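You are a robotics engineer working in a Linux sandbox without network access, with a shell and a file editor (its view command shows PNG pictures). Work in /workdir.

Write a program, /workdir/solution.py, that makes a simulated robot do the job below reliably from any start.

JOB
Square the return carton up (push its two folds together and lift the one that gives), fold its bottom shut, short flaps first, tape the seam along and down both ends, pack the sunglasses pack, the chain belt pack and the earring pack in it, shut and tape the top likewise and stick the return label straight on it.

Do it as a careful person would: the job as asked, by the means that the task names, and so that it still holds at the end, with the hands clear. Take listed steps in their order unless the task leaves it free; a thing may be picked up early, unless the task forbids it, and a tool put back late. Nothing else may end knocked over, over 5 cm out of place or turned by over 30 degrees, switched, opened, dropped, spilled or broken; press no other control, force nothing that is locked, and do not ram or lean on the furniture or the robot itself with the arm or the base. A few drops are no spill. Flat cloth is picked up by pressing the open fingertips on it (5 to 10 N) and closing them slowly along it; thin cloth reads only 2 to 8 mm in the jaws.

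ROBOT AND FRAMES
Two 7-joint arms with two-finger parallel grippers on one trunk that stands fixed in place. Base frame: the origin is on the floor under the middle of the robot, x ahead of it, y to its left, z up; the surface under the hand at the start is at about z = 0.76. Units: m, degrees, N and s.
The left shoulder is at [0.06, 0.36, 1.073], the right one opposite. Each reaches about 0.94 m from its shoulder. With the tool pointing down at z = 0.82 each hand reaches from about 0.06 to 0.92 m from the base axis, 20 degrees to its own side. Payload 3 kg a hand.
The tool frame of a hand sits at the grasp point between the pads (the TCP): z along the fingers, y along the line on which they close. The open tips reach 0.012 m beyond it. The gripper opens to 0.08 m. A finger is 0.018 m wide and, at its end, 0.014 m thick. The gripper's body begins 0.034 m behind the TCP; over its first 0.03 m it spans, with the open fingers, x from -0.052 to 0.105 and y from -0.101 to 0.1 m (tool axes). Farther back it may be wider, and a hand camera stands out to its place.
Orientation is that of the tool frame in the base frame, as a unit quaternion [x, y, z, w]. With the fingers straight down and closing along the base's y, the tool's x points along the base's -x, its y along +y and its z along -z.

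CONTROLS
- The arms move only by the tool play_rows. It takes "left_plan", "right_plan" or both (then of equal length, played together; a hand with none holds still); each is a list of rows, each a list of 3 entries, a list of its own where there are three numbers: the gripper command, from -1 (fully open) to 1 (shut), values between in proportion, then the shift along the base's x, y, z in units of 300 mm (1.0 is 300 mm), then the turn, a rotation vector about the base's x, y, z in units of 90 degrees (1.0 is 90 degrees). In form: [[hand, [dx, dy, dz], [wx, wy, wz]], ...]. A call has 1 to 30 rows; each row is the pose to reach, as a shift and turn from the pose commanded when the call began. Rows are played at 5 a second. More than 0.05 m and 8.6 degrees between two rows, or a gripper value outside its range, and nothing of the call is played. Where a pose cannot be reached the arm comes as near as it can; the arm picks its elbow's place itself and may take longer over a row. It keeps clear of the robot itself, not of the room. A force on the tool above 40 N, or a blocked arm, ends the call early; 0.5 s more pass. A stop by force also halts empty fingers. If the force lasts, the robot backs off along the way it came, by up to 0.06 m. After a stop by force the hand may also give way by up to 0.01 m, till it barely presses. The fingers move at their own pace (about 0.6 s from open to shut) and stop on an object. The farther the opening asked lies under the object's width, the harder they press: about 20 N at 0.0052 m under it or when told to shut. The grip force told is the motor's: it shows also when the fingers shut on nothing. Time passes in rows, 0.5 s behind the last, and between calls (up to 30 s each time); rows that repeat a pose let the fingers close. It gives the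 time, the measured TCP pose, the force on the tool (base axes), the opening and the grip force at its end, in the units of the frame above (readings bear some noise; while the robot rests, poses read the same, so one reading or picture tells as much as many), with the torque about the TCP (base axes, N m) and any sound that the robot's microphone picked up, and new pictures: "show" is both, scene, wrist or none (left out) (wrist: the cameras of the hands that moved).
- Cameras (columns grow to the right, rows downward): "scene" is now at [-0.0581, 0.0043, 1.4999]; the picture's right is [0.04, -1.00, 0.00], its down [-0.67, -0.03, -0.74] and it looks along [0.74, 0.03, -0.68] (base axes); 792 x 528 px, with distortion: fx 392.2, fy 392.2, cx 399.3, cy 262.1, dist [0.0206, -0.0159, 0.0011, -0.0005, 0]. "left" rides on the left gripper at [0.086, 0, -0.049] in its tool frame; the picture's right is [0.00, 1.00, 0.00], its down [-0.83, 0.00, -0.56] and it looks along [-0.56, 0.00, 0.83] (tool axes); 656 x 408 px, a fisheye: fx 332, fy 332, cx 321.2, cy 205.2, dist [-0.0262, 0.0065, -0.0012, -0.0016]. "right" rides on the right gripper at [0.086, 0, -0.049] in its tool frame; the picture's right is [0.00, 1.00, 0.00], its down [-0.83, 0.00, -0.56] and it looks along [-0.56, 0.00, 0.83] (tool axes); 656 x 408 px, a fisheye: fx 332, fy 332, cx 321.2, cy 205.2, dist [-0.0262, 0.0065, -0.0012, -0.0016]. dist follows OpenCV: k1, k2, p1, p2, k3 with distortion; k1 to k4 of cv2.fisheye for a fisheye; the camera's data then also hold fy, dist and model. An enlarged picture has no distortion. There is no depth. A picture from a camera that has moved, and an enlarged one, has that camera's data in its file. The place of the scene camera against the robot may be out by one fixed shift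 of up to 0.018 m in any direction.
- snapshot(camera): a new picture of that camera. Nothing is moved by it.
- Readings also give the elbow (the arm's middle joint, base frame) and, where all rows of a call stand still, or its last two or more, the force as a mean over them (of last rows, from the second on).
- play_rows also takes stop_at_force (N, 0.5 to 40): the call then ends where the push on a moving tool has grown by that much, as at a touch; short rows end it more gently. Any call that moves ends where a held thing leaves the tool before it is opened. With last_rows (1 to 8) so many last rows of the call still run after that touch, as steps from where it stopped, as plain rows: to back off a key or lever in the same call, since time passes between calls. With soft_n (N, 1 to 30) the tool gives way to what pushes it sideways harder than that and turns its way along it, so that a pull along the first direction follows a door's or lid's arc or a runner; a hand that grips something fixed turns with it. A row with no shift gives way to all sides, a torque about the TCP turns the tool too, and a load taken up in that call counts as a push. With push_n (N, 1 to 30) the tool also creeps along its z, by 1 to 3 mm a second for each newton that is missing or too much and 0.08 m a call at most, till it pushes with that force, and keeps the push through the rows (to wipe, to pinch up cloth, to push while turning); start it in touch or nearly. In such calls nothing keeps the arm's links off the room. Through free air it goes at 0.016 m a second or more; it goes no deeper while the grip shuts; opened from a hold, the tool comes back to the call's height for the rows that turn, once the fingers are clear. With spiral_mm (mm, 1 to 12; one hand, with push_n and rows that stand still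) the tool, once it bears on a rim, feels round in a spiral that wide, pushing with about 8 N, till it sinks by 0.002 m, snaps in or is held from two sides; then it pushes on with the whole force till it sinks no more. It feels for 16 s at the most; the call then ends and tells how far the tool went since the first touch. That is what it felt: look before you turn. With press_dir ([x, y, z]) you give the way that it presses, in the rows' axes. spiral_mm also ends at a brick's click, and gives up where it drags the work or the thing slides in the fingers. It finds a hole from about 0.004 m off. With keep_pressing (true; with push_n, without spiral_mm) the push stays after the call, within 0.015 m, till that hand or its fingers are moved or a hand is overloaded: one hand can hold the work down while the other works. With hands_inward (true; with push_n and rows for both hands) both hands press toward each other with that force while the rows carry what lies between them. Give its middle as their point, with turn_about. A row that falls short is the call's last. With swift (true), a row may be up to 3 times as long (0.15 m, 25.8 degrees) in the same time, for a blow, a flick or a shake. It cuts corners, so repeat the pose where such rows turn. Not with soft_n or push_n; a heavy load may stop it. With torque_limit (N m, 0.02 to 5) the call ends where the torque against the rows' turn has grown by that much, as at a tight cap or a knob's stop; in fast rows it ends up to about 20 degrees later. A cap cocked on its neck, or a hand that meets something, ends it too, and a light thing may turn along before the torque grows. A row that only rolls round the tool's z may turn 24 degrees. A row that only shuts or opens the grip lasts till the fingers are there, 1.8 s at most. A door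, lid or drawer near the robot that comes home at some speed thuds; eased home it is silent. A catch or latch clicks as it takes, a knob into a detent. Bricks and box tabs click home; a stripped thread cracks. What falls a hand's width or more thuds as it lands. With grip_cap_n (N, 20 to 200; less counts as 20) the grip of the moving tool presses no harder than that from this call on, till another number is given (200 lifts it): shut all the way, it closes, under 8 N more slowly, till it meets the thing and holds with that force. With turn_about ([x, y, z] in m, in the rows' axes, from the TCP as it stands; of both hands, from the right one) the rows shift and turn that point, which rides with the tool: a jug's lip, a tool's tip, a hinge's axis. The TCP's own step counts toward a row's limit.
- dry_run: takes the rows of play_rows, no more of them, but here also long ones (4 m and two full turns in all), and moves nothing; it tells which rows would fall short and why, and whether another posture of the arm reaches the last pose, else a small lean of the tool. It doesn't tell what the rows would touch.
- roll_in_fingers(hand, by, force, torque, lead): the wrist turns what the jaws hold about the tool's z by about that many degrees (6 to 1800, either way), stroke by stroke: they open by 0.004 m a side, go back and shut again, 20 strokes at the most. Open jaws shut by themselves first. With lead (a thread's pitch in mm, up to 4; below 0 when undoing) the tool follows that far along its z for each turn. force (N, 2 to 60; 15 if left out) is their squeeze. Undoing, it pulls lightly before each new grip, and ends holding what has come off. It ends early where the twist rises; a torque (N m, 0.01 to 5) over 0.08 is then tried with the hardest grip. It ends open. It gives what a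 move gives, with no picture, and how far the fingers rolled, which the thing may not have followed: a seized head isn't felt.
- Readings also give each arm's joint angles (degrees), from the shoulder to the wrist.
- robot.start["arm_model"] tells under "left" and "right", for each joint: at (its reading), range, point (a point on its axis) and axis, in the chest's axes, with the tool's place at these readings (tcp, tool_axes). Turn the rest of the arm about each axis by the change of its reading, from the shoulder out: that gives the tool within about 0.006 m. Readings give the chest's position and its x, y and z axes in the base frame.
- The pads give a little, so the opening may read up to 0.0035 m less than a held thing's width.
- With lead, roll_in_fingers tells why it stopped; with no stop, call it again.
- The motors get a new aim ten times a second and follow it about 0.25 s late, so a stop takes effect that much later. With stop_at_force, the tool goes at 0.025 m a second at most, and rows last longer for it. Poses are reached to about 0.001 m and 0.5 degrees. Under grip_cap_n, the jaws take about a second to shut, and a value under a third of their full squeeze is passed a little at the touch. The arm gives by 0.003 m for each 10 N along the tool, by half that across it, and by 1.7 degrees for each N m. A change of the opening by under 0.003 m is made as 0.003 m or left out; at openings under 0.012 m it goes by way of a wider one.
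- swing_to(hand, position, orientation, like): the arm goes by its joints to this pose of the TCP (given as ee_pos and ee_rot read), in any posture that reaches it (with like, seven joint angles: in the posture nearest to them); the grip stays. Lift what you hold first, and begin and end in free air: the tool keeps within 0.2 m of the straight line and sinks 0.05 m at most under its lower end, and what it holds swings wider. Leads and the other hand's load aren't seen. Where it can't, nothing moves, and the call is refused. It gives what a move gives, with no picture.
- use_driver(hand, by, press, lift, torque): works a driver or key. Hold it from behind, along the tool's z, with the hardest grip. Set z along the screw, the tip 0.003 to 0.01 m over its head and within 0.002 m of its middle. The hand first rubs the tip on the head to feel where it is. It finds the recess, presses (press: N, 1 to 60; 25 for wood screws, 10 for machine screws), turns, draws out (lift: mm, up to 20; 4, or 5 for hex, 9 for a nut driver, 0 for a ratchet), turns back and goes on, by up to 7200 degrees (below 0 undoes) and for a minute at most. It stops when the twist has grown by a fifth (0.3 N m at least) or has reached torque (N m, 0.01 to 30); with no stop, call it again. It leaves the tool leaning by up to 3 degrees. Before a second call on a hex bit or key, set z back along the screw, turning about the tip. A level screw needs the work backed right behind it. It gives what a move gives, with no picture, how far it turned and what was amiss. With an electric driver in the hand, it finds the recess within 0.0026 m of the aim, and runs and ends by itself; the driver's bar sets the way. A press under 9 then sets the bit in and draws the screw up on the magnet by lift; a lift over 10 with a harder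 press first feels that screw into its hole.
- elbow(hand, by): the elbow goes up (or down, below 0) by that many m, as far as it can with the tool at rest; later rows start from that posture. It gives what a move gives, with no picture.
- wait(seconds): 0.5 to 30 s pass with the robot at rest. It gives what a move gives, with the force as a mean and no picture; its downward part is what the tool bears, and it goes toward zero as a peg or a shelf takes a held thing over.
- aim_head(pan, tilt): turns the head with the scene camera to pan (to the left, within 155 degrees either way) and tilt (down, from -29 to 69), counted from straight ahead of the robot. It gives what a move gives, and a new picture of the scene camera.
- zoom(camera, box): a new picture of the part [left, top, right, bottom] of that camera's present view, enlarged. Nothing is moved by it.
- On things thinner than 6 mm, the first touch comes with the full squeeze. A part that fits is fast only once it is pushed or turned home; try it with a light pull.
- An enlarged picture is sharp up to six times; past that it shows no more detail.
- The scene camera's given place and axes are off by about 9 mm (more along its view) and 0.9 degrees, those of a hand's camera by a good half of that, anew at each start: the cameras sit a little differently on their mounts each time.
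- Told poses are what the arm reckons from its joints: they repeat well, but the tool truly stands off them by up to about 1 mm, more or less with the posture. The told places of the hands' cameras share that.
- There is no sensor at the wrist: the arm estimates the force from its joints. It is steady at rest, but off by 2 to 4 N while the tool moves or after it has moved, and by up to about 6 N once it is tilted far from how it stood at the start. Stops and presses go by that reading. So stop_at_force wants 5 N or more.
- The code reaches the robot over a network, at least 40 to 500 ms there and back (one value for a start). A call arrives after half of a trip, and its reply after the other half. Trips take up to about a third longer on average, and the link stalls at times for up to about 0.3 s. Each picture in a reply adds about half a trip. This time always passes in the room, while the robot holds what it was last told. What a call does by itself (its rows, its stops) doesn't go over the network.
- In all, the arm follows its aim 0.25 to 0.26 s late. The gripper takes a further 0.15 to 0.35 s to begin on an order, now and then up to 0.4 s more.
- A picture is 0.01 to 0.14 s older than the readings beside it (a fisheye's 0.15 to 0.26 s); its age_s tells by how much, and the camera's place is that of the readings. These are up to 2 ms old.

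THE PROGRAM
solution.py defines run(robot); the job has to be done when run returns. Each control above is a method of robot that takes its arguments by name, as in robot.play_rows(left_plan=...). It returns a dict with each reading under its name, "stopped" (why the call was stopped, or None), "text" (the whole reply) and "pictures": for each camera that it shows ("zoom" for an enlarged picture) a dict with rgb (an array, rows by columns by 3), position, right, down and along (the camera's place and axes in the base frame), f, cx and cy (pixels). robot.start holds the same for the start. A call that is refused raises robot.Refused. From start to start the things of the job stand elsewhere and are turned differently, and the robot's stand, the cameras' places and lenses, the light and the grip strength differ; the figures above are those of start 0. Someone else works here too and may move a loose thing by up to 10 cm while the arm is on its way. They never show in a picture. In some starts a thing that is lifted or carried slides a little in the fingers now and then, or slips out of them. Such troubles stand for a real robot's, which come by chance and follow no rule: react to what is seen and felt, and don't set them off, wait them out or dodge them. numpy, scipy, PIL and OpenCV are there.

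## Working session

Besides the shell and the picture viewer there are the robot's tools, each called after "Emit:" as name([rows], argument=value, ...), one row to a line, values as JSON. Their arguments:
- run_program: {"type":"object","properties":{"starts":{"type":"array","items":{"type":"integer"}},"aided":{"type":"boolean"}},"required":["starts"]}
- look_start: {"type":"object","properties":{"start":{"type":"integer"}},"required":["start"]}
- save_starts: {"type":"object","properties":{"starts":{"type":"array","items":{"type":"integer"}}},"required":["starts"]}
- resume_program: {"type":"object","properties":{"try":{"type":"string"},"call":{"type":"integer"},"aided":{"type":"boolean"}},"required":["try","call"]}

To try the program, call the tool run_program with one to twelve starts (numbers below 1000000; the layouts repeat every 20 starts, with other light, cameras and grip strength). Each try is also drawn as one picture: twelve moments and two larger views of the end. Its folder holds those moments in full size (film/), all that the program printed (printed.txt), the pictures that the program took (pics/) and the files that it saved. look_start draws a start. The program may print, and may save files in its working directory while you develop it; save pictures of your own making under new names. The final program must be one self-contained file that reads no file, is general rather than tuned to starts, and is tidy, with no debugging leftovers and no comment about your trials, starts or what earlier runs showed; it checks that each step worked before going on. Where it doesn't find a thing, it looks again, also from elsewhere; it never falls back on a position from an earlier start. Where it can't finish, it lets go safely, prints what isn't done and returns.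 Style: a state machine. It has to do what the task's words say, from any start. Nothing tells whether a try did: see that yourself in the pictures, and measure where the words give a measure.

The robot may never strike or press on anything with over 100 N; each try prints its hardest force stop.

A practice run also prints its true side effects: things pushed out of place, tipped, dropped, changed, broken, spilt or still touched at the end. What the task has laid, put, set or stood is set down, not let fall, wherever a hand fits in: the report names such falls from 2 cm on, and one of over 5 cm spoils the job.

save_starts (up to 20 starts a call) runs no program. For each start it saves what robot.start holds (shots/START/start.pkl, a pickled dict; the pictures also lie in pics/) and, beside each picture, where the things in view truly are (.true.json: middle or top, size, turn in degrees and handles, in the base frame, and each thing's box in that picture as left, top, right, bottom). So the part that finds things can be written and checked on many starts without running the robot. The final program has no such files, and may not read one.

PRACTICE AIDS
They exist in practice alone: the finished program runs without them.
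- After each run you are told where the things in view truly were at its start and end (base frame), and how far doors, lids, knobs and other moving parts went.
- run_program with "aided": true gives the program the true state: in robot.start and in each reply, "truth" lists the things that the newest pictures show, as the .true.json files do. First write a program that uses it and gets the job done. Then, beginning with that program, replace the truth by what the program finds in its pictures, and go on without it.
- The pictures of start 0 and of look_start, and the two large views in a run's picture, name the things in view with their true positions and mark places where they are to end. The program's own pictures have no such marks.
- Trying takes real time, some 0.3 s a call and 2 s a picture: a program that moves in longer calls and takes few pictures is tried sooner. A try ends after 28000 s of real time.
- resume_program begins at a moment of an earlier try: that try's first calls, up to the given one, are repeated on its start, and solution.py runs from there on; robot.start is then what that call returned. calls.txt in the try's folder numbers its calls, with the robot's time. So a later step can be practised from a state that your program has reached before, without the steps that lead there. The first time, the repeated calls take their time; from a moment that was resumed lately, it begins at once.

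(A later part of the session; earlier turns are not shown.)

```bash
cd /workdir; wc -l src/*.py; ls dev; ls runs | tail -20; cat /tmp/i7.py
```

```text
  148 src/a_geom.py
   90 src/b_chain.py
  215 src/c_arms.py
  251 src/d_ways.py
  228 src/e_view.py
   59 src/f_shapes.py
  153 src/g_eyes.py
  751 src/h_job.py
 1895 total
base.py
brief.sh
cal.pkl
cam.py
chain.py
data.py
dbg.py
devrun.py
devrun_old.py
e1.py
e10.py
e11.py
e12.py
e13.py
e14.py
e15.py
e2.py
e3.py
e4.py
e5.py
e6.py
e7.py
e8.py
e9.py
ex.py
fake.py
kin.py
last.sh
lib0.py
lifts.py
log.sh
mk.sh
mont.py
off.py
part.py
per.py
replay.py
shots.py
strips.py
study1.py
study10.py
study11.py
study12.py
study13.py
study14.py
study15.py
study16.py
study17.py
study18.py
study19.py
study2.py
study20.py
study21.py
study3.py
study4.py
study5.py
study6.py
study7.py
study8.py
study9.py
sub.py
t_looks.py
t_survey.py
truth.py
truth_eyes.py
x_edge.py
058_start21
058_start25
059_start25
060_start25
061_start25
062_start21
062_start28
062_start40
063_start41
063_start42
063_start43
063_start44
063_start45
063_start46
063_start47
063_start49
063_start52
063_start55
064_start41
064_start42
import sys; sys.path.insert(0,'/workdir/dev')
from shots import *
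import time,multiprocessing as mp
J=[(os.path.basename(d),int(l.split()[0])) for d in sorted(glob.glob('/workdir/runs/06[34]_*')) for l in open(d+'/log.txt') if ' recover ' in l]
J=[j for k,j in enumerate(J) if not(j[0] in('064_start41',) and j[1]>140) and j[1]!=556]
_b=best
def best(*a):
    r=_b(*a); L.append(r); return r
def one(j):
    global L; L=[]; run,c=j; job=job_at(run,c); ks=[k for k in sorted(job.F) if k<=c][-5:]
    what=[l for l in open(f'/workdir/runs/{run}/log.txt') if l.split()[0]==str(c) and 'anywhere' in l][0].split()[2]
    if what!='gun': return None
    V=views(job,*ks); t=time.process_time(); ok=job.eyes.recover('gun',V); g=job.at['gun']; m=[r[0] for r in L]
    return f"{run[2:]} {c} {ok} coarse {np.round(m[:2],2)} fine k={np.argmax(m[2:])} {np.round(sorted(m[2:])[-3:],2)} flat {np.round(m[2:4],2)} {np.round(g.p,3)} {g.yaw:.0f} cpu {time.process_time()-t:.0f}"
with mp.Pool(2) as p:
    for r in p.imap(one,J):
        if r: print(r,flush=True)
```

```bash
cd /workdir; cat src/h_job.py
```

```text
Carried = collections.namedtuple("Carried", "name grip above")


class Job:
    """The states of the job. Each does its step, checks it, and names the state that follows."""

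    CHECKS = {"square": "make_room", "run_gun": "check_gun", "fetch_gun": "check_gun", "right_gun": "check_gun",
              "flip": "check_flip", "smooth": "check_label"}

    def __init__(self, robot):
        self.arms = Arms(robot)
        self.eyes = Eyes(self.arms)
        self.at = self.eyes.at
        self.end, self.interrupted = "bottom", None
        self.slots, self.carried = {}, {}
        self.place = self.brink = self.gun_home = None
        self.todo = ["square the carton up", "fold the bottom shut", "tape the bottom", *(f"pack the {name}" for name in PACKS),
                     "fold the top shut", "tape the top", "stick the label on"]

    @property
    def box(self):
        return self.at["carton"]

    @property
    def rim(self):
        return RIM[self.end]

    @property
    def top(self):
        return self.rim + CARD / 2

    def tick(self, step):
        self.todo = [other for other in self.todo if other != step]

    def within(self, way):
        return [self.box * pose for pose in way]

    # Keeping track of the things

    def expect(self, pose=None, short=None, long=None):
        """Notes how the carton and its flaps should stand now, and keeps the arms' ways clear of them."""
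        eyes = self.eyes
        if pose:
            self.at["carton"] = placed(*pose.p[:2], pose.yaw % 180)
        eyes.angles = np.array([was if now is None else now for was, now in zip(eyes.angles, (short, short, long, long))], float)
        ends = np.abs([Flap(out, self.rim).at(angle, FLAP, 0) for out, angle in zip(OUTS, eyes.angles)])
        for name, pair in (("short flaps", ends[:2]), ("long flaps", ends[2:])):
            self.arms.obstacles[name] = self.box, np.max([*pair, (LENGTH / 2, WIDTH / 2, self.rim)], 0) + 0.003

    def see(self, name, flaps=()):
        """Where the thing is now; of the carton, these flaps are looked for at any angle."""
        if not self.eyes.look(name, flaps):
            raise Trouble(f"the {name} is not where it was")
        if name == "carton":
            self.expect()
        return self.at[name]

    def stays(self):
        """Whether the carton is still in its place. A look past the arms doesn't tell that place any better."""
        was = self.box
        if self.see("carton").near(was, 0.012, 5):
            self.expect(was)
            return True
        return False

    def approach(self, name, ways):
        """Brings the hands to a thing and looks again; gives their ways, fitted to where the thing then is."""
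        for _ in range(4):
            was = self.at[name]
            chosen = self.arms.bring(**ways())
            now = self.see(name)
            if now.near(was, 0.015, 6):
                return {h: [now * was.inv() * pose for pose in way] for h, way in chosen.items()}
        raise Trouble(f"the {name} does not stay in its place")

    def peer(self, height, **sights):
        """The views of the hands' cameras, each from about so far out of its target and above it."""
        self.arms.bring(**self.arms.first(({h: [[viewpoint(target, turn(Z, aside) @ out, share * height)]] for h, (target, out) in sights.items()}
                                           for share in (1, 0.85, 0.7) for aside in (0, -25, 25, -60, 60)), 0))
        return self.eyes.glance(*sights)

    def circle(self, height, **targets):
        """The views of the hands' cameras from two sides of their targets."""
        return [view for side in (-65, 65) for view in self.peer(height, **{
            h: (target, 0.2 * heading(azimuth(self.arms.chains[h].shoulder - target) + side)) for h, target in targets.items()})]

    def search(self, name, fallen=False):
        """Looks for a thing where it was; failing that from other sides, and all over the table. True if it is found."""
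        eyes, h, flaps = self.eyes, self.nearer(name), range(4) if name == "carton" else ()
        found = not fallen and eyes.look(name, flaps)
        if not found and name in PACKS and self.end == "top":
            self.arms.park("left")
            found = self.packed(name, self.peer(0.4, right=(self.box.p, -0.06 * Y)))
            self.arms.park("right")
        if not found:
            views = self.circle(0.44, **{h: grounded(self.at[name]).p})
            self.arms.park(h)
            views += eyes.take(self.at[name].p, 0.35)
            found = eyes.recover(name, views) and eyes.locate(name, views, flaps)
        if name == "carton":
            self.expect()
        return bool(found)

    def nearer(self, name):
        return "right" if name == "gun" or self.at[name].p[1] < self.place[1] + 0.06 else "left"

    def around(self, but=None):
        """What the hands have to keep clear of when they come down to the table."""
        things = [(self.at[name], np.multiply(self.eyes.sizes[name], (0.5, 0.5, 1))) for name in PACKS if name in self.at and name != but]
        things += [(self.at["label"] * placed(0.0145, 0, 0, -FEEDER), (0.0715, 0.06, FEEDER + 0.001))]
        if "carton" in self.at:
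            things += [self.arms.obstacles["short flaps"], self.arms.obstacles["long flaps"]]
        if but == "gun":
            return things + [self.arms.obstacles["behind"]]
        return things + [(grounded(self.at["gun"]) * placed(*middle, 0, 0), size) for middle, size in GUN_BLOCKS]

    def survey(self):
        arms, eyes = self.arms, self.eyes

        def find(name, height, turns):
            merit, shape = eyes.anywhere(name, hands, Pose(Z * height), turns)
            eyes.accept(name, shape)
            return merit

        self.at.clear()
        arms.obstacles["table"] = placed(0.9, 0, 0), (0.6, 1.2, FEEDER)
        arms.park(*SIDES)
        hands, flat_turns = eyes.glance(*SIDES), range(-132, -47, 7)
        find("flat carton", 0, flat_turns)
        middle = self.at["flat carton"].p
        scene = eyes.take(middle, 0.55, [])
        hands += self.circle(0.34, left=middle + 0.16 * Y, right=middle - 0.12 * Y)
        find("flat carton", 0, flat_turns)
        eyes.calibrate(hands)
        if eyes.locate("flat carton", hands) < SURE:
            raise Trouble("the flat carton is not found")
        merits = {"label": find("label", FEEDER, range(-60, 61, 12)), "gun": find("gun", GUN_HEIGHT, range(-40, 61, 8)),
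                  **{name: find(name, 0, range(-90, 90, 12)) for name in PACKS}}
        x, y = self.at["flat carton"].p[:2]
        self.place, self.brink = (x - np.interp(x, (0.5, 0.66), (-0.02, 0.045)), y + 0.05), x - 0.13
        arms.obstacles["behind"] = placed(x + 0.6, -0.3, 0), (0.4, 0.6, 0.28)
        for name in (name for name, merit in merits.items() if merit < SURE):
            if not self.search(name, fallen=True):
                raise Trouble(f"the {name} is not found")
        eyes.calibrate(scene + hands)
        self.gun_home = self.at["gun"]
        return "make_room"

    # Getting over a trouble

    def let_go(self):
        """Puts back what the hands carry and takes them away from the work. Gives the names of things that have fallen."""
        arms, fallen = self.arms, []
        arms.call("wait", seconds=0.5)
        arms.settle(*SIDES)
        for h, (name, grip, above) in list(self.carried.items()):
            if not arms.holds(h):
                self.unload(h)
                if name != "label":
                    self.at[name] = self.at[name].shifted((arms.aim[h].p - self.at[name].p) * (X + Y))
                    fallen.append(name)
                continue
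            arms.move(**{h: arms.aim[h].shifted(Z * 0.12)}, step=0.02)
            if name != "label":
                arms.go(**{h: above})
                self.set_down(h, grip)
        free = [h for h in SIDES if h not in self.carried]
        low = [h for h in free if arms.aim[h].p[2] < TABLE + 0.3]
        for h in filter(arms.holds, low):
            arms.move(**{h: arms.aim[h].shifted(Z * 0.016).opened(min(0.08, arms.opening(h) + 0.03))}, step=0.004, hold=3, feel=True)
        if low:
            arms.move(**{h: [arms.aim[h].back(0.045), arms.aim[h].back(0.045).shifted(Z * 0.12)] for h in low}, step=0.02, feel=True)
        arms.park(*free)
        return fallen

    def review(self):
        """Finds out anew where everything is, before the step that was interrupted is taken up again."""
        fallen = self.let_go()
        if self.interrupted != "survey":
            for name in sorted(self.at, key=lambda name: "carton" not in name):
                if name != "label" or self.interrupted not in ("stick", "smooth", "check_label"):
                    self.search(name, name in fallen)
        return self.CHECKS.get(self.interrupted, self.interrupted)

    def give_up(self):
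        with contextlib.suppress(Trouble, self.arms.robot.Refused):
            self.let_go()
        print("Not done:", "; ".join(self.todo))

    # Loose things: the packs and the tape gun

    def loose(self, name):
        return Loose.gun(round(self.at[name].R[2, 2])) if name == "gun" else Loose.pack(self.eyes.sizes[name])

    def graspable(self, name, grip):
        """Whether a grip is in reach and keeps the hand clear of the thing's neighbours."""
        stretch = np.linalg.norm(grip.back(0.21).p - self.arms.chains[self.nearer(name)].shoulder)
        return stretch < REACH and distance(grip * HAND_HULL, self.around(name)).min() > 0.005

    def pickings(self, name):
        """The ways to grip a thing; those of the best kind if there are any."""
        grips = [grounded(self.at[name]) * grip for grip in self.loose(name).grips]
        kinds = [[[grip.shifted(Z * 0.12), grip] for grip in kind if self.graspable(name, grip)] for kind in (grips[:2], grips[2:])]
        return kinds[0] or kinds[1]

    def pick(self, h, name, grip, jaws):
        """Comes down on a thing and grips it; notes the way back, should it have to be put down again."""
        arms, above = self.arms, self.arms.joints(h)
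        arms.move(**{h: grip.shifted(Z * 0.03)}, step=0.03)
        arms.move(**{h: grip}, step=0.012, hold=1)
        self.carried[h] = Carried(name, arms.aim[h], above)
        arms.load[h] = grip.inv() * grounded(self.at[name]) * self.loose(name).outline
        arms.grip(**{h: jaws}, hold=4)
        self.feel(h)

    def feel(self, h):
        if not self.arms.holds(h):
            raise Trouble(f"the {self.carried[h].name} is not in the fingers")

    def set_down(self, h, grip):
        arms = self.arms
        self.feel(h)
        arms.move(**{h: grip.shifted(Z * 0.025).opened(None)}, step=0.02, spin=5)
        arms.move(**{h: grip.shifted(Z * 0.002).opened(None)}, step=0.006, hold=1)
        arms.grip(**{h: self.carried[h].grip.jaws}, hold=3)
        self.unload(h)
        arms.move(**{h: arms.aim[h].shifted(Z * 0.12)}, step=0.03)

    def unload(self, h):
        del self.carried[h]
        self.arms.load[h] = np.zeros((0, 3))

    def shove(self, name):
        """Slides a thing, with the fingertips on it, to where the hand has room to grip it."""
        arms, h, loose, start, others = self.arms, self.nearer(name), self.loose(name), grounded(self.at[name]), self.around(name)

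        def room(frames, points):
            return distance(np.array([frame * points for frame in frames]), others).min(1)

        def stretch(hand):
            return np.linalg.norm(hand.back(0.21).p - arms.chains[h].shoulder)

        shifts = itertools.product(np.linspace(-0.09, 0.03, 9), np.linspace(-0.075, 0.075, 11), loose.turns)
        goals = [placed(*(start.p[:2] + [x, y]), start.yaw + a) for x, y, a in shifts
                 if x >= 0 or start.p[0] + x > self.brink + loose.size[0] / 2]
        free = np.minimum(room(goals, loose.outline), room([start.toward(goal, 0.5) for goal in goals], loose.outline) + 0.005)
        grips = [np.minimum(room(goals, grip * HAND_HULL), [REACH - stretch(goal * grip) for goal in goals]) for grip in loose.grips[:2]]
        worth = np.minimum(np.minimum(free, np.max(grips, 0)), 0.016)
        goal = goals[np.argmax(worth - [np.dot(start.gap(goal), (0.04, 0.00006)) for goal in goals])]
        hands = [loose.pressed(yaw, lean) for yaw in range(0, 360, 30) for lean in (0, -18, 18)]
        clear = [room([start.toward(goal, share) for share in (0, 0.5, 1)], hand * HAND_HULL).min() for hand in hands]
        hands = [hand for hand, free in zip(hands, clear) if free >= min(0.005, max(clear))]
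        hands = sorted(hands, key=lambda hand: max(REACH, stretch(start * hand)) - 0.1 * hand.jaws)[:8]
        stages = (start, 0.12), (start, 0.02), (start, 0.006), (start, 0), (goal, 0), (goal, 0.1)
        way = arms.bring(**{h: [[(frame * hand).shifted(Z * up) for frame, up in stages] for hand in hands]})[h]
        if not grounded(self.see(name)).near(start, 0.006, 4):
            return
        arms.move(**{h: way[1]}, step=0.03)
        arms.move(**{h: way[2]}, step=0.005)
        arms.move(**{h: way[3]}, step=0.001, hold=1)
        arms.move(**{h: way[3:4] * 3 + way[4:5]}, step=0.01, spin=4, hold=1, push_n=9, press_dir=[0, 0, -1])
        arms.move(**{h: way[5]}, step=0.03)
        self.at[name] = goal * start.inv() * self.at[name]
        self.see(name)

    # Squaring the carton up, and moving it

    def make_room(self):
        """Slides the flat carton to where the hands can come down beside its folds."""
        arms, flat, level = self.arms, self.at["flat carton"], Pose(0 * Z)
        hull = np.concatenate([*(squaring_way(h, level, level)[2] * HAND_HULL for h in SIDES), FLAT_HULL])
        farthest = max((flat * FLAT_HULL)[:, 0].max(), flat.p[0] + 0.16, 0.63) + 0.001
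        places = [placed(x, flat.p[1] + y, yaw) for x in np.clip(flat.p[0] + np.linspace(-0.04, 0.03, 8), 0.44, 0.7)
                  for y in np.linspace(-0.06, 0.06, 13) for yaw in range(-110, -67, 3)]
        places = [flat, *(place for place in places if (place * FLAT_HULL)[:, 0].max() < farthest)]
        room = distance(np.array([place * hull for place in places]), self.around()).min(1)
        k = 1 + np.argmax(np.minimum(room[1:], 0.022) - [np.dot(flat.gap(place), (0.05, 0.0001)) for place in places[1:]])
        if room[0] > min(0.012, room[k] - 0.004) and 0.43 < flat.p[0] < 0.71:
            return "square"

        def ways():
            stages = (*((self.at["flat carton"], up) for up in (0.15, 0.025, 0.008)), (places[k], 0.008), (places[k], 0.1))
            hands = {"left": touch(-0.135 * X, Z, leaning(heading(220), 15), heading(220), 0), "right": tip(0.135 * X, -Z, -Y, 0)}
            return {h: [[(frame * hands[h]).shifted(Z * up) for frame, up in stages]] for h in SIDES}

        way = self.approach("flat carton", ways)
        self.both(way, 1, step=0.03)
        self.both(way, 2, step=0.004, hold=1)
        self.both(way, 3, step=0.008, spin=3, hold=1)
        self.both(way, 4, step=0.03)
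        self.at["flat carton"] = places[k]
< truncated lines 294-437 >
...                       + [holder(self.rim, -side, a) for a in (*range(60, 93, 4), 92)])]

        def ease(side):
            second = max((found[1] for found in arms.postures("right", pinch_ways("right", -side))), default=-math.inf)
            return rest(side) > 20, min(arms.plan(left=pinch_ways("left", side), right=holding(side))[0], second)

        def nip(h):
            arms.grip(**{h: 0}, hold=3)
            if not arms.holds(h):
                raise Trouble("the flap is not between the fingers")

        if self.eyes.angles[2:].min() > 28:
            self.tick(f"fold the {self.end} shut")
            return "align"
        first = max((Y, -Y), key=ease)
        way = self.approach("carton", lambda: {"left": pinch_ways("left", first), "right": holding(first)})
        self.both(way, 1, step=0.025)
        nip("left")
        arms.move(right=way["right"][2:], step=0.012)
        arms.move(left=way["left"][3:13], step=0.014, spin=6.5, hold=1)
        arms.move(right=way["right"][0].shifted(Z * 0.01), step=0.03)
        way["right"] = arms.bring(right=pinch_ways("right", -first))["right"]
        arms.move(right=way["right"][1], step=0.025)
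        nip("right")
        arms.move(right=way["right"][3:13], step=0.014, spin=6.5)
        self.both(way, slice(13, 21), step=0.014, spin=6.5)
        self.both(way, 21, hold=3)
        self.both(way, slice(22, 25), step=0.02, hold=1)
        self.both(way, slice(25, 32), step=0.014, spin=6.5, hold=1)
        self.both(way, slice(34, None), step=0.025)
        self.expect(short=SHUT, long=42)
        self.see("carton", (2, 3))
        return "fold_long"

    def spread(self):
        """Bends the top flaps outward, a pair at a time, so that the hand fits in."""
        upright = np.flatnonzero(self.eyes.angles > -22)
        if not len(upright):
            return "pack"
        pair, out, most, leans = ("short", X, 95, (22, 15)) if upright[0] < 2 else ("long", Y, 75, (25, 10))
        flaps = dict(zip(SIDES, (Flap(out, self.rim), Flap(-out, self.rim))))
        way = self.approach("carton", lambda: {
            h: [self.within(spread_way(flaps[h], most, lean, camera)) for camera in (1, -1)[:1 + (h == "left" and pair == "short")]]
            for h, lean in zip(SIDES, leans)})
        self.both(way, slice(1, 3), step=0.02)
        self.both(way, slice(3, 10), step=0.012)
        self.both(way, slice(10, None), step=0.02)
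        self.expect(**{pair: -most / 2})
        self.see("carton", (0, 1) if pair == "short" else (2, 3))
        return "spread"

    # Taping: a strip runs up the right end wall and along the seam past its middle; two strips make the seal

    def hold_shut(self):
        arms, rim = self.arms, self.rim
        way = [straddle(rim, 33, 0.06), straddle(rim, 33, 0.015), *(straddle(rim, angle) for angle in np.linspace(33, SHUT, 13)),
               straddle(rim, 90, 0.0015, 35), straddle(rim, 90, -0.0045, 35)]
        if self.aligned():
            way = self.approach("carton", lambda: {"left": both_rolls(self.within(way))})["left"]
        if not self.aligned():
            return "align"
        arms.move(left=way[1], step=0.025)
        arms.move(left=way[2:], step=0.008, hold=2)
        self.expect(None, SHUT, SHUT)
        return "run_gun"

    def gun_way(self, gun):
        """From above the lying gun down to it, up and over to the carton, and along the tape's path."""
        edge, r = -LENGTH / 2 - CARD, ROLLER_RADIUS
        stations = [(edge - 0.07, 0.01, -55), (edge - 0.025, -0.057, -55), (edge - r + 0.007, -0.057, -55),
                    (edge - r + 0.007, -0.005, -55), (edge - r + 0.004, 0.008, -50), (edge - 0.005, r + 0.006, -35),
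                    (edge + 0.012, r + 0.005, -25), (edge + 0.015, r - 0.004, -20), (0.015, r - 0.004, -20),
                    (0.012, 0.03, -35), (-0.04, 0.13, -45)]
        grip = gun * GUN_GRIP
        path = self.within([taping(self.top, *station) * GUN_GRIP for station in stations])
        lifted = grip.shifted(Z * 0.12)
        return [lifted.opened(0.05), grip, lifted, lifted.toward(path[0], 0.5).shifted(Z * 0.04), *path]

    def run_gun(self):
        arms = self.arms
        grip = self.approach("gun", lambda: {"right": [self.gun_way(self.at["gun"])]})["right"][1]
        if not self.at["gun"].near(self.gun_home, 0.03, 15):
            self.gun_home = self.at["gun"]
        self.todo.append("put the tape gun back")
        self.pick("right", "gun", grip, 0)
        way = self.gun_way(self.at["gun"])
        arms.move(right=way[2:6], step=0.02, spin=5)
        self.feel("right")
        arms.move(right=way[6], step=0.005, hold=2)
        arms.move(right=way[7], step=0.005)
        arms.move(right=way[8:12], step=0.008, spin=4)
        arms.move(right=way[12], step=0.006, hold=1)
        arms.move(right=way[13:], step=0.015, spin=4)
        self.feel("right")
        arms.go(right=self.carried["right"].above)
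        self.set_down("right", self.gun_home * GUN_GRIP)
        self.at["gun"] = self.gun_home
        arms.move(left=arms.aim["left"].shifted(Z * 0.07), step=0.02)
        return "check_gun"

    def check_gun(self):
        if not self.see("gun").near(self.gun_home, 0.025, 12):
            return "fetch_gun"
        self.tick("put the tape gun back")
        return "check_tape"

    def fetch_gun(self):
        """Takes the tape gun back from where it has fallen: by the usual grip if that can be had, else hanging by its tail."""
        arms, up = self.arms, round(self.at["gun"].R[2, 2])

        def level(gun):
            return [(gun * GUN_GRIP).shifted(Z * 0.12).opened(0.05), gun * GUN_GRIP]

        def hanging():
            return [[*way, way[1].shifted(Z * 0.33).opened(None)] for way in self.pickings("gun")]

        if not up:
            return "right_gun"
        if up > 0 and self.graspable("gun", self.at["gun"] * GUN_GRIP) and arms.plan(right=[level(self.at["gun"])])[0] > 3:
            self.pick("right", "gun", self.approach("gun", lambda: {"right": [level(self.at["gun"])]})["right"][1], 0)
            arms.move(right=arms.aim["right"].shifted(Z * 0.12), step=0.02)
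            way = arms.bring(right=[[pose.opened(None) for pose in level(self.gun_home)]])["right"]
        elif arms.plan(right=hanging())[0] > 0:
            _, grip, lifted = self.approach("gun", lambda: {"right": hanging()})["right"]
            self.pick("right", "gun", grip, 0)
            arms.move(right=lifted, step=0.015)
            arms.load["right"] = np.outer(np.linspace(0.05, 0.25, 5), -Z @ grip.R)
            roll = up * np.sign(grip.R[:, 0] @ self.at["gun"].R[:, 0])
            way = arms.bring(right=[[self.gun_home * pose for pose in laying_out(roll)]])["right"]
            arms.move(right=way[1:-1], step=0.015, spin=5)
        else:
            self.shove("gun")
            return "check_gun"
        self.set_down("right", way[-1])
        self.at["gun"] = self.gun_home
        return "check_gun"

    def right_gun(self):
        """Takes the tape gun that has come to stand on its edge by the roll, and lays it over at its place."""
        arms, gun, others = self.arms, self.at["gun"], self.around("gun")

        def taking(grip):
            return {"right": [[(self.at["gun"] * grip).shifted(Z * 0.12), self.at["gun"] * grip]]}

        def leaving(grip, place):
            return {"right": [[place * pose for pose in righting(gun, grip)]]}

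        def room(grip, place):
            own = np.concatenate([grip.shifted(gun.R[2] * up) * HAND_HULL for up in (0, 0.03, 0.06)]) + Z * GUN_HEIGHT
            hulls = np.concatenate([hand * HAND_HULL for hand in (gun * grip, place * righting(gun, grip)[6])])
            return min(distance(own, [(placed(*middle, 0, 0), size) for middle, size in GUN_BLOCKS[1:]]).min() + 0.005,
                       distance(hulls, others).min(), hulls[:, 2].min() - TABLE, 0.015)

        choices = [(on_roll(gun, pitch, roll), self.gun_home * placed(back, 0, yaw, 0))
                   for back in (0, -0.08) for yaw in (0, -25, 25) for pitch in (0, -20, 20, -40, 40, -60, 60) for roll in (1, -1)]
        for grip, place in sorted(choices, key=lambda choice: -room(*choice)):
            if arms.plan(**taking(grip))[0] > 3 and arms.plan(**leaving(grip, place))[0] > 3:
                break
        else:
            raise Trouble("the gun is out of reach")
        self.pick("right", "gun", self.approach("gun", lambda: taking(grip))["right"][1], 0)
        arms.move(right=arms.aim["right"].shifted(Z * 0.12), step=0.02)
        way = arms.bring(**leaving(grip, place))["right"]
        arms.move(right=way[1], step=0.02)
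        arms.move(right=way[2:7], step=0.008, spin=4, hold=1)
        arms.grip(right=0.08, hold=3)
        self.unload("right")
        self.at["gun"] = place
        arms.move(right=way[7:], step=0.008)
        return "check_gun"

    def check_tape(self):
        """Looks at the right end of the carton and along its seam."""
        eyes, wall = self.eyes, -LENGTH / 2 - CARD
        self.arms.park("left")
        views = self.peer(0.17, right=(self.box * (X * wall + Z * self.top), -0.17 * self.box.R[:, 0]))
        views += eyes.take(self.box * (Z * self.top), 0.26, ["left"])
        if not eyes.locate("carton", views, (2, 3)):
            raise Trouble("the carton is not where it was")
        if eyes.angles[2:].max() < 80:
            self.expect()
            return "hold_shut"
        self.expect(None, SHUT, SHUT)
        leg = [(wall - 0.003, 0, self.top - down) for down in (0.038, 0.014)]
        taped = eyes.taped(leg + [(x, 0, self.top + 0.003) for x in (-0.095, -0.05, 0, 0.05, 0.095)], views)
        if not taped[:5].all():
            return "hold_shut"
        if not taped[5:].all():
            return "turn_round"
        self.tick(f"tape the {self.end}")
        return "flip" if self.end == "bottom" else "peel"

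    # The packs

    def packed(self, name, views):
        """Whether a pack shows in the carton; if so, it counts as packed."""
        slot = self.eyes.inside(name, views)
        if slot is not None:
            self.slots[name] = slot
            self.tick(f"pack the {name}")
            del self.at[name]
        return slot is not None

    def pack(self):
        arms, waiting = self.arms, [name for name in PACKS if name not in self.slots]

        def layings(h, slot):
            return [self.within(laying(h, slot, camera)) for camera in (1, -1)]

        def ease(h, ways):
            return max((found[1] for found in arms.postures(h, ways)), default=-math.inf)

        if not waiting:
            arms.obstacles.pop("flaps", None)
            return "fold_short"
        name = waiting[0]
        arms.obstacles["flaps"] = self.box, (0.17, 0.13, 0.165)
        if not self.pickings(name):
            self.shove(name)
            return "pack"
        slots = [slot for slot in (1, -1) if slot not in self.slots.values()] or [0]
        h, slot = max(itertools.product(SIDES, slots), key=lambda c: min(ease(c[0], self.pickings(name)), ease(c[0], layings(*c))))
        arms.park(SIDES[h == "left"])
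        width = self.eyes.sizes[name][1]
        self.pick(h, name, self.approach(name, lambda: {h: self.pickings(name)})[h][1], width - 0.0035)
        arms.move(**{h: arms.aim[h].shifted(Z * 0.14)}, step=0.025)
        above, put = self.approach("carton", lambda: {h: layings(h, slot)})[h]
        arms.move(**{h: put.shifted(Z * 0.1)}, step=0.02)
        self.feel(h)
        if not arms.move(**{h: put}, step=0.008, feel=True, stop_at_force=10) and arms.aim[h].p[2] > TABLE + 0.085:
            raise Trouble(f"the {name} does not go in")
        arms.grip(**{h: width + 0.01}, hold=3)
        self.unload(h)
        arms.move(**{h: above}, step=0.02)
        self.see("carton")
        if not self.packed(name, self.eyes.glance(h)):
            self.search(name, fallen=True)
        return "pack"

    # The label

    def spot(self):
        return self.box * placed(0, 0.039, 180, self.top)

    def on_spot(self, way):
        return [self.spot() * pose for pose in way]

    def peel(self):
        arms = self.arms
        if self.carried:
            return "stick"
        arms.park("right")
        way = self.approach("label", lambda: {
            "left": [[self.at["label"] * pose for pose in peeling(camera)] + self.on_spot(sticking(camera)) for camera in (1, -1)]})["left"]
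        arms.move(left=way[1], step=0.025)
        arms.move(left=way[2:4], step=0.01, hold=1)
        self.carried["left"] = Carried("label", way[3], None)
        arms.grip(left=0, hold=3)
        self.feel("left")
        arms.move(left=way[4:7], step=0.01)
        self.feel("left")
        return "stick"

    def stick(self):
        """The left hand lays the label down, and the right one holds it while the left lets go."""
        arms = self.arms
        if not self.carried:
            return "check_label"
        camera = np.sign(self.carried["left"].grip.R[:, 0] @ self.at["label"].R[:, 1])
        arms.move(left=self.on_spot(sticking(camera))[0], step=0.025)
        arms.bring(right=[self.on_spot(smoothing())])
        if not self.stays():
            return "stick"
        self.feel("left")
        way, wipe = self.on_spot(sticking(camera)), self.on_spot(smoothing())
        arms.move(left=way[1], step=0.015)
        arms.move(left=way[2:], step=0.006)
        arms.move(right=wipe[1], step=0.02)
        arms.move(right=wipe[2], step=0.006, hold=1)
        arms.move(left=way[-1].shifted(Z * 0.004).opened(0.014), hold=3)
        self.unload("left")
        arms.move(left=arms.aim["left"].shifted(self.spot().R @ [-0.05, 0, 0.005]), step=0.008)
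        arms.move(left=arms.aim["left"].shifted(self.spot().R @ [-0.1, 0, 0.08]))
        arms.move(right=wipe[3:], step=0.008)
        return "check_label"

    def smooth(self):
        wipe = self.approach("carton", lambda: {"right": [self.on_spot(smoothing())]})["right"]
        self.arms.move(right=wipe[1], step=0.02)
        self.arms.move(right=wipe[2:], step=0.008)
        return "check_label"

    def check_label(self):
        self.arms.park("left")
        views = self.peer(0.25, right=(self.spot().p, -0.08 * Y))
        self.arms.park("right")
        self.see("carton")
        paper = self.eyes.paper(self.spot(), views + self.eyes.take(self.spot().p, 0.16, []))
        if paper is None:
            return "smooth"
        if abs(paper[2]) < 8:
            self.tick("stick the label on")
        return "give_up" if self.todo else None


def run(robot):
    job, state, visits = Job(robot), "survey", collections.Counter()
    while state:
        stage = state, job.end, len(job.slots)
        visits[stage] += 1
        try:
            state = getattr(job, state if visits[stage] <= PATIENCE else "give_up")()
        except (Trouble, robot.Refused) as trouble:
            print(f"Trouble in {state}: {trouble}")
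            job.interrupted, state = job.interrupted if state == "review" else state, "review"
```

```bash
cd /workdir; sed -n 292,440p src/h_job.py
```

```text
        self.both(way, 4, step=0.03)
        self.at["flat carton"] = places[k]
        self.see("flat carton")
        return "make_room"

    def both(self, way, part, **options):
        self.arms.move(**{h: way[h][part] for h in SIDES}, **options)

    def square(self):
        """Pushes the folds together, lifts the carton as it opens, bends it past square and stands it bottom up."""
        arms, flat = self.arms, self.at["flat carton"]
        stand, goal = placed(*self.place, -95), placed(*self.place, -68)

        def ways():
            choices = [{h: [squaring_way(h, self.at["flat carton"], stand, pitch * (h == "left"))
                            + [standing_fold(h, stand, 130, 0.135), standing_fold(h, goal, 90, 0.13)]] for h in SIDES}
                       for pitch in (0, -12, 12)]
            return arms.first(choices, 20)

        way = self.approach("flat carton", ways)
        if not self.at["flat carton"].near(flat, 0.015, 6):
            return "make_room"
        for part, step in ((1, 0.025), (2, 0.005), (slice(3, 5), 0.005), (slice(5, -2), 0.014)):
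            self.both(way, part, step=step, spin=5)
        stages = [(stand, opening, 0.14) for opening in (75, 90, 105, 120, 131, 131, 131, 120, 105, 90)]
        stages += [(stand.toward(goal, share), 90, 0.14) for share in (0.25, 0.5, 0.75, 1)] + [(goal, 90, 0.131)]
        arms.move(**{h: [standing_fold(h, *stage) for stage in stages] for h in SIDES}, step=0.014, hold=1)
        arms.move(**{h: [arms.aim[h].back(0.04), arms.aim[h].back(0.06).shifted(Z * 0.1)] for h in SIDES}, step=0.025)
        del self.at["flat carton"]
        self.expect(goal * placed(0, 0, 142, 0), 0, 0)
        return "check_square"

    def check_square(self):
        if not self.search("carton") or abs(self.eyes.skew) > 15:
            return "survey"
        self.tick("square the carton up")
        return "fold_short"

    def carry(self, ways, goal):
        """Both hands close in on the carton, move it and leave it. A way has three poses before the hold and two after."""
        way = self.approach("carton", ways)
        self.both(way, slice(1, 3), step=0.025)
        self.both(way, 3, step=0.004, hold=1)
        self.both(way, slice(4, -3), step=0.02, spin=6)
        self.both(way, -3, step=0.006, hold=1)
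        self.expect(goal)
        self.both(way, slice(-2, None), step=0.025)

    def end_way(self, out, jaws, goal, stages):
        """A hand on an end wall; each stage tells the share of the way to the goal, and roll, pitch and height."""
        def at(stage, gap):
            return self.box.toward(goal, stage[0]) * end_grip(out, *stage[1:], gap, jaws)

        return [at(stages[0], 0.04).shifted(Z * 0.08), at(stages[0], 0.025), at(stages[0], 0.006),
                *(at(stage, -0.0035) for stage in stages), at(stages[-1], 0.015), at(stages[-1], 0.03).shifted(Z * 0.12)]

    def aligned(self):
        return self.box.near(placed(*self.place, TAPING_YAW), 0.02, 8)

    def align(self):
        """Slides the carton by its end walls to where it is taped."""
        goal = placed(*self.place, TAPING_YAW)
        choices = [[(share, 180, -pitch, self.rim - 0.023) for share in (0, 0.2, 0.4, 0.6, 0.8, 0.95, 1)] for pitch in (15, 35, 50)]
        self.carry(lambda: self.arms.first(({h: [self.end_way(out, 0.07, goal, stages)] for h, out in zip(SIDES, (X, -X))}
                                            for stages in choices), 0), goal)
        self.see("carton")
        return "hold_shut"

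    def turn_round(self):
        """Gives the shut carton half a turn in two goes, with a fingertip pressed on each of two opposite corners of its top."""
        def way(sign):
            def on(share, lift):
                frame = self.box.toward(goal, share)
                out = sign * heading(90 + 0.5 * wrap(azimuth(frame.R @ corner) - 90))
                return touch(frame * (sign * corner + Z * (self.top + lift)), Z, leaning(out, 15), out, 0)

            return [on(0, 0.08), on(0, 0.03), on(0, 0.008), *(on(s, -0.0035) for s in np.linspace(0, 1, 17)), on(1, 0.02), on(1, 0.08)]

        for yaw in (TAPING_YAW + 88, TAPING_YAW)[self.box.yaw < 80:]:
            goal = placed(*self.place, yaw)
            corner = max((np.array([x, y, 0]) for x in (-0.095, 0.095) for y in (-0.066, 0.066)),
                         key=lambda c: self.box.toward(goal, 0.5).R @ c @ heading(100))
            self.carry(lambda: {"left": [way(1)], "right": [way(-1)]}, goal)
            self.see("carton")
        return "hold_shut"

    def flip(self):
        """Turns the carton over between the hands: it swivels on the left fingertips and the right hand rolls it."""
        axle, goal = 0.08, placed(self.place[0], self.place[1] - 0.03, 72)
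        stages = [(0, 0, 15, self.top - axle), (0, 0, 15, 0.17), (0.4, 45, 10, 0.19), (0.6, 90, 2, 0.19), (0.6, 90, -2, 0.19),
                  (0.8, 135, -10, 0.19), (1, 189, -15, 0.16), (1, 189, -15, axle + 0.015), (1, 187, -15, axle + 0.002)]
        self.carry(lambda: {"left": [self.end_way(X, 0, goal, [(stage[0], 180, -15, stage[3]) for stage in stages])],
                            "right": [self.end_way(-X, 0.07, goal, [(stage[0], sense * stage[1], *stage[2:]) for stage in stages])
                                      for sense in (1, -1)]}, goal)
        return "check_flip"

    def check_flip(self):
        """Whether the carton now shows its open top or still its shut bottom."""
        def suppose(end):
            self.end, self.eyes.rim, self.eyes.skew = end, RIM[end], 0.0
            self.expect(None, *[SHUT * (end == "bottom")] * 2)
            return self.eyes.nearby("carton", views)[0]

        views = self.eyes.take(self.box.p + Z * 0.1, 0.26)
        suppose(max(RIM, key=suppose))
        self.see("carton")
        return "spread" if self.end == "top" else "flip"

    # The flaps

    def fold_short(self):
        arms, flaps = self.arms, dict(zip(SIDES, (Flap(X, self.rim), Flap(-X, self.rim))))

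        def ways():
            return arms.first(({h: [self.within(prefold_way(flaps[h], min(0, angle), camera))] for h, angle in zip(SIDES, self.eyes.angles)}
                               for camera in (Y, -Y)), math.inf)

        way = self.approach("carton", ways)
        self.both(way, 1, step=0.03)
        self.both(way, slice(2, -1), step=0.012)
        self.both(way, -1)
        self.expect(short=58)
        self.see("carton", (0, 1))
        return "fold_long" if self.eyes.angles[:2].min() > 45 else "fold_short"

    def fold_long(self):
        """One hand holds the short flaps down while the other lays a long flap over them; then both long flaps are creased."""
        arms, ends = self.arms, {"left": X, "right": -X}

        def rest(side):
            return self.eyes.angles[2 if side[1] > 0 else 3]

        def pinch_ways(h, side):
            def rolled(angles, jaws=0.0, inset=0.018, over=0.0):
                flap = Flap(side, self.rim)
                return self.within([pinch(flap, ends[h], a, jaws, inset).shifted(over * flap.normal(a)) for a in angles])

            return both_rolls(rolled([rest(side)], 0.045, -0.06) + rolled([rest(side)], 0.045) + rolled(np.linspace(rest(side), 60, 11))
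                              + rolled((65, 69, 71, 71, 71, 58, 46, 35)) + rolled([35], 0.03) + rolled([35], 0.03, -0.035)
                              + rolled([30], 0, -0.035, 0.03) + rolled([30], 0, 0.006, 0.03)
                              + rolled((35, 45, 55, 65, 75, 82, 86, 86, 86, 70, 50, 35), 0, 0.006, PAD + 0.002)
                              + rolled([35], 0, -0.07, 0.03))

        def holding(side):
            return [self.within([holder(self.rim, -side, 60, 0.1), holder(self.rim, -side, 60, 0.02)]
                                + [holder(self.rim, -side, a) for a in (*range(60, 93, 4), 92)])]

        def ease(side):
            second = max((found[1] for found in arms.postures("right", pinch_ways("right", -side))), default=-math.inf)
```

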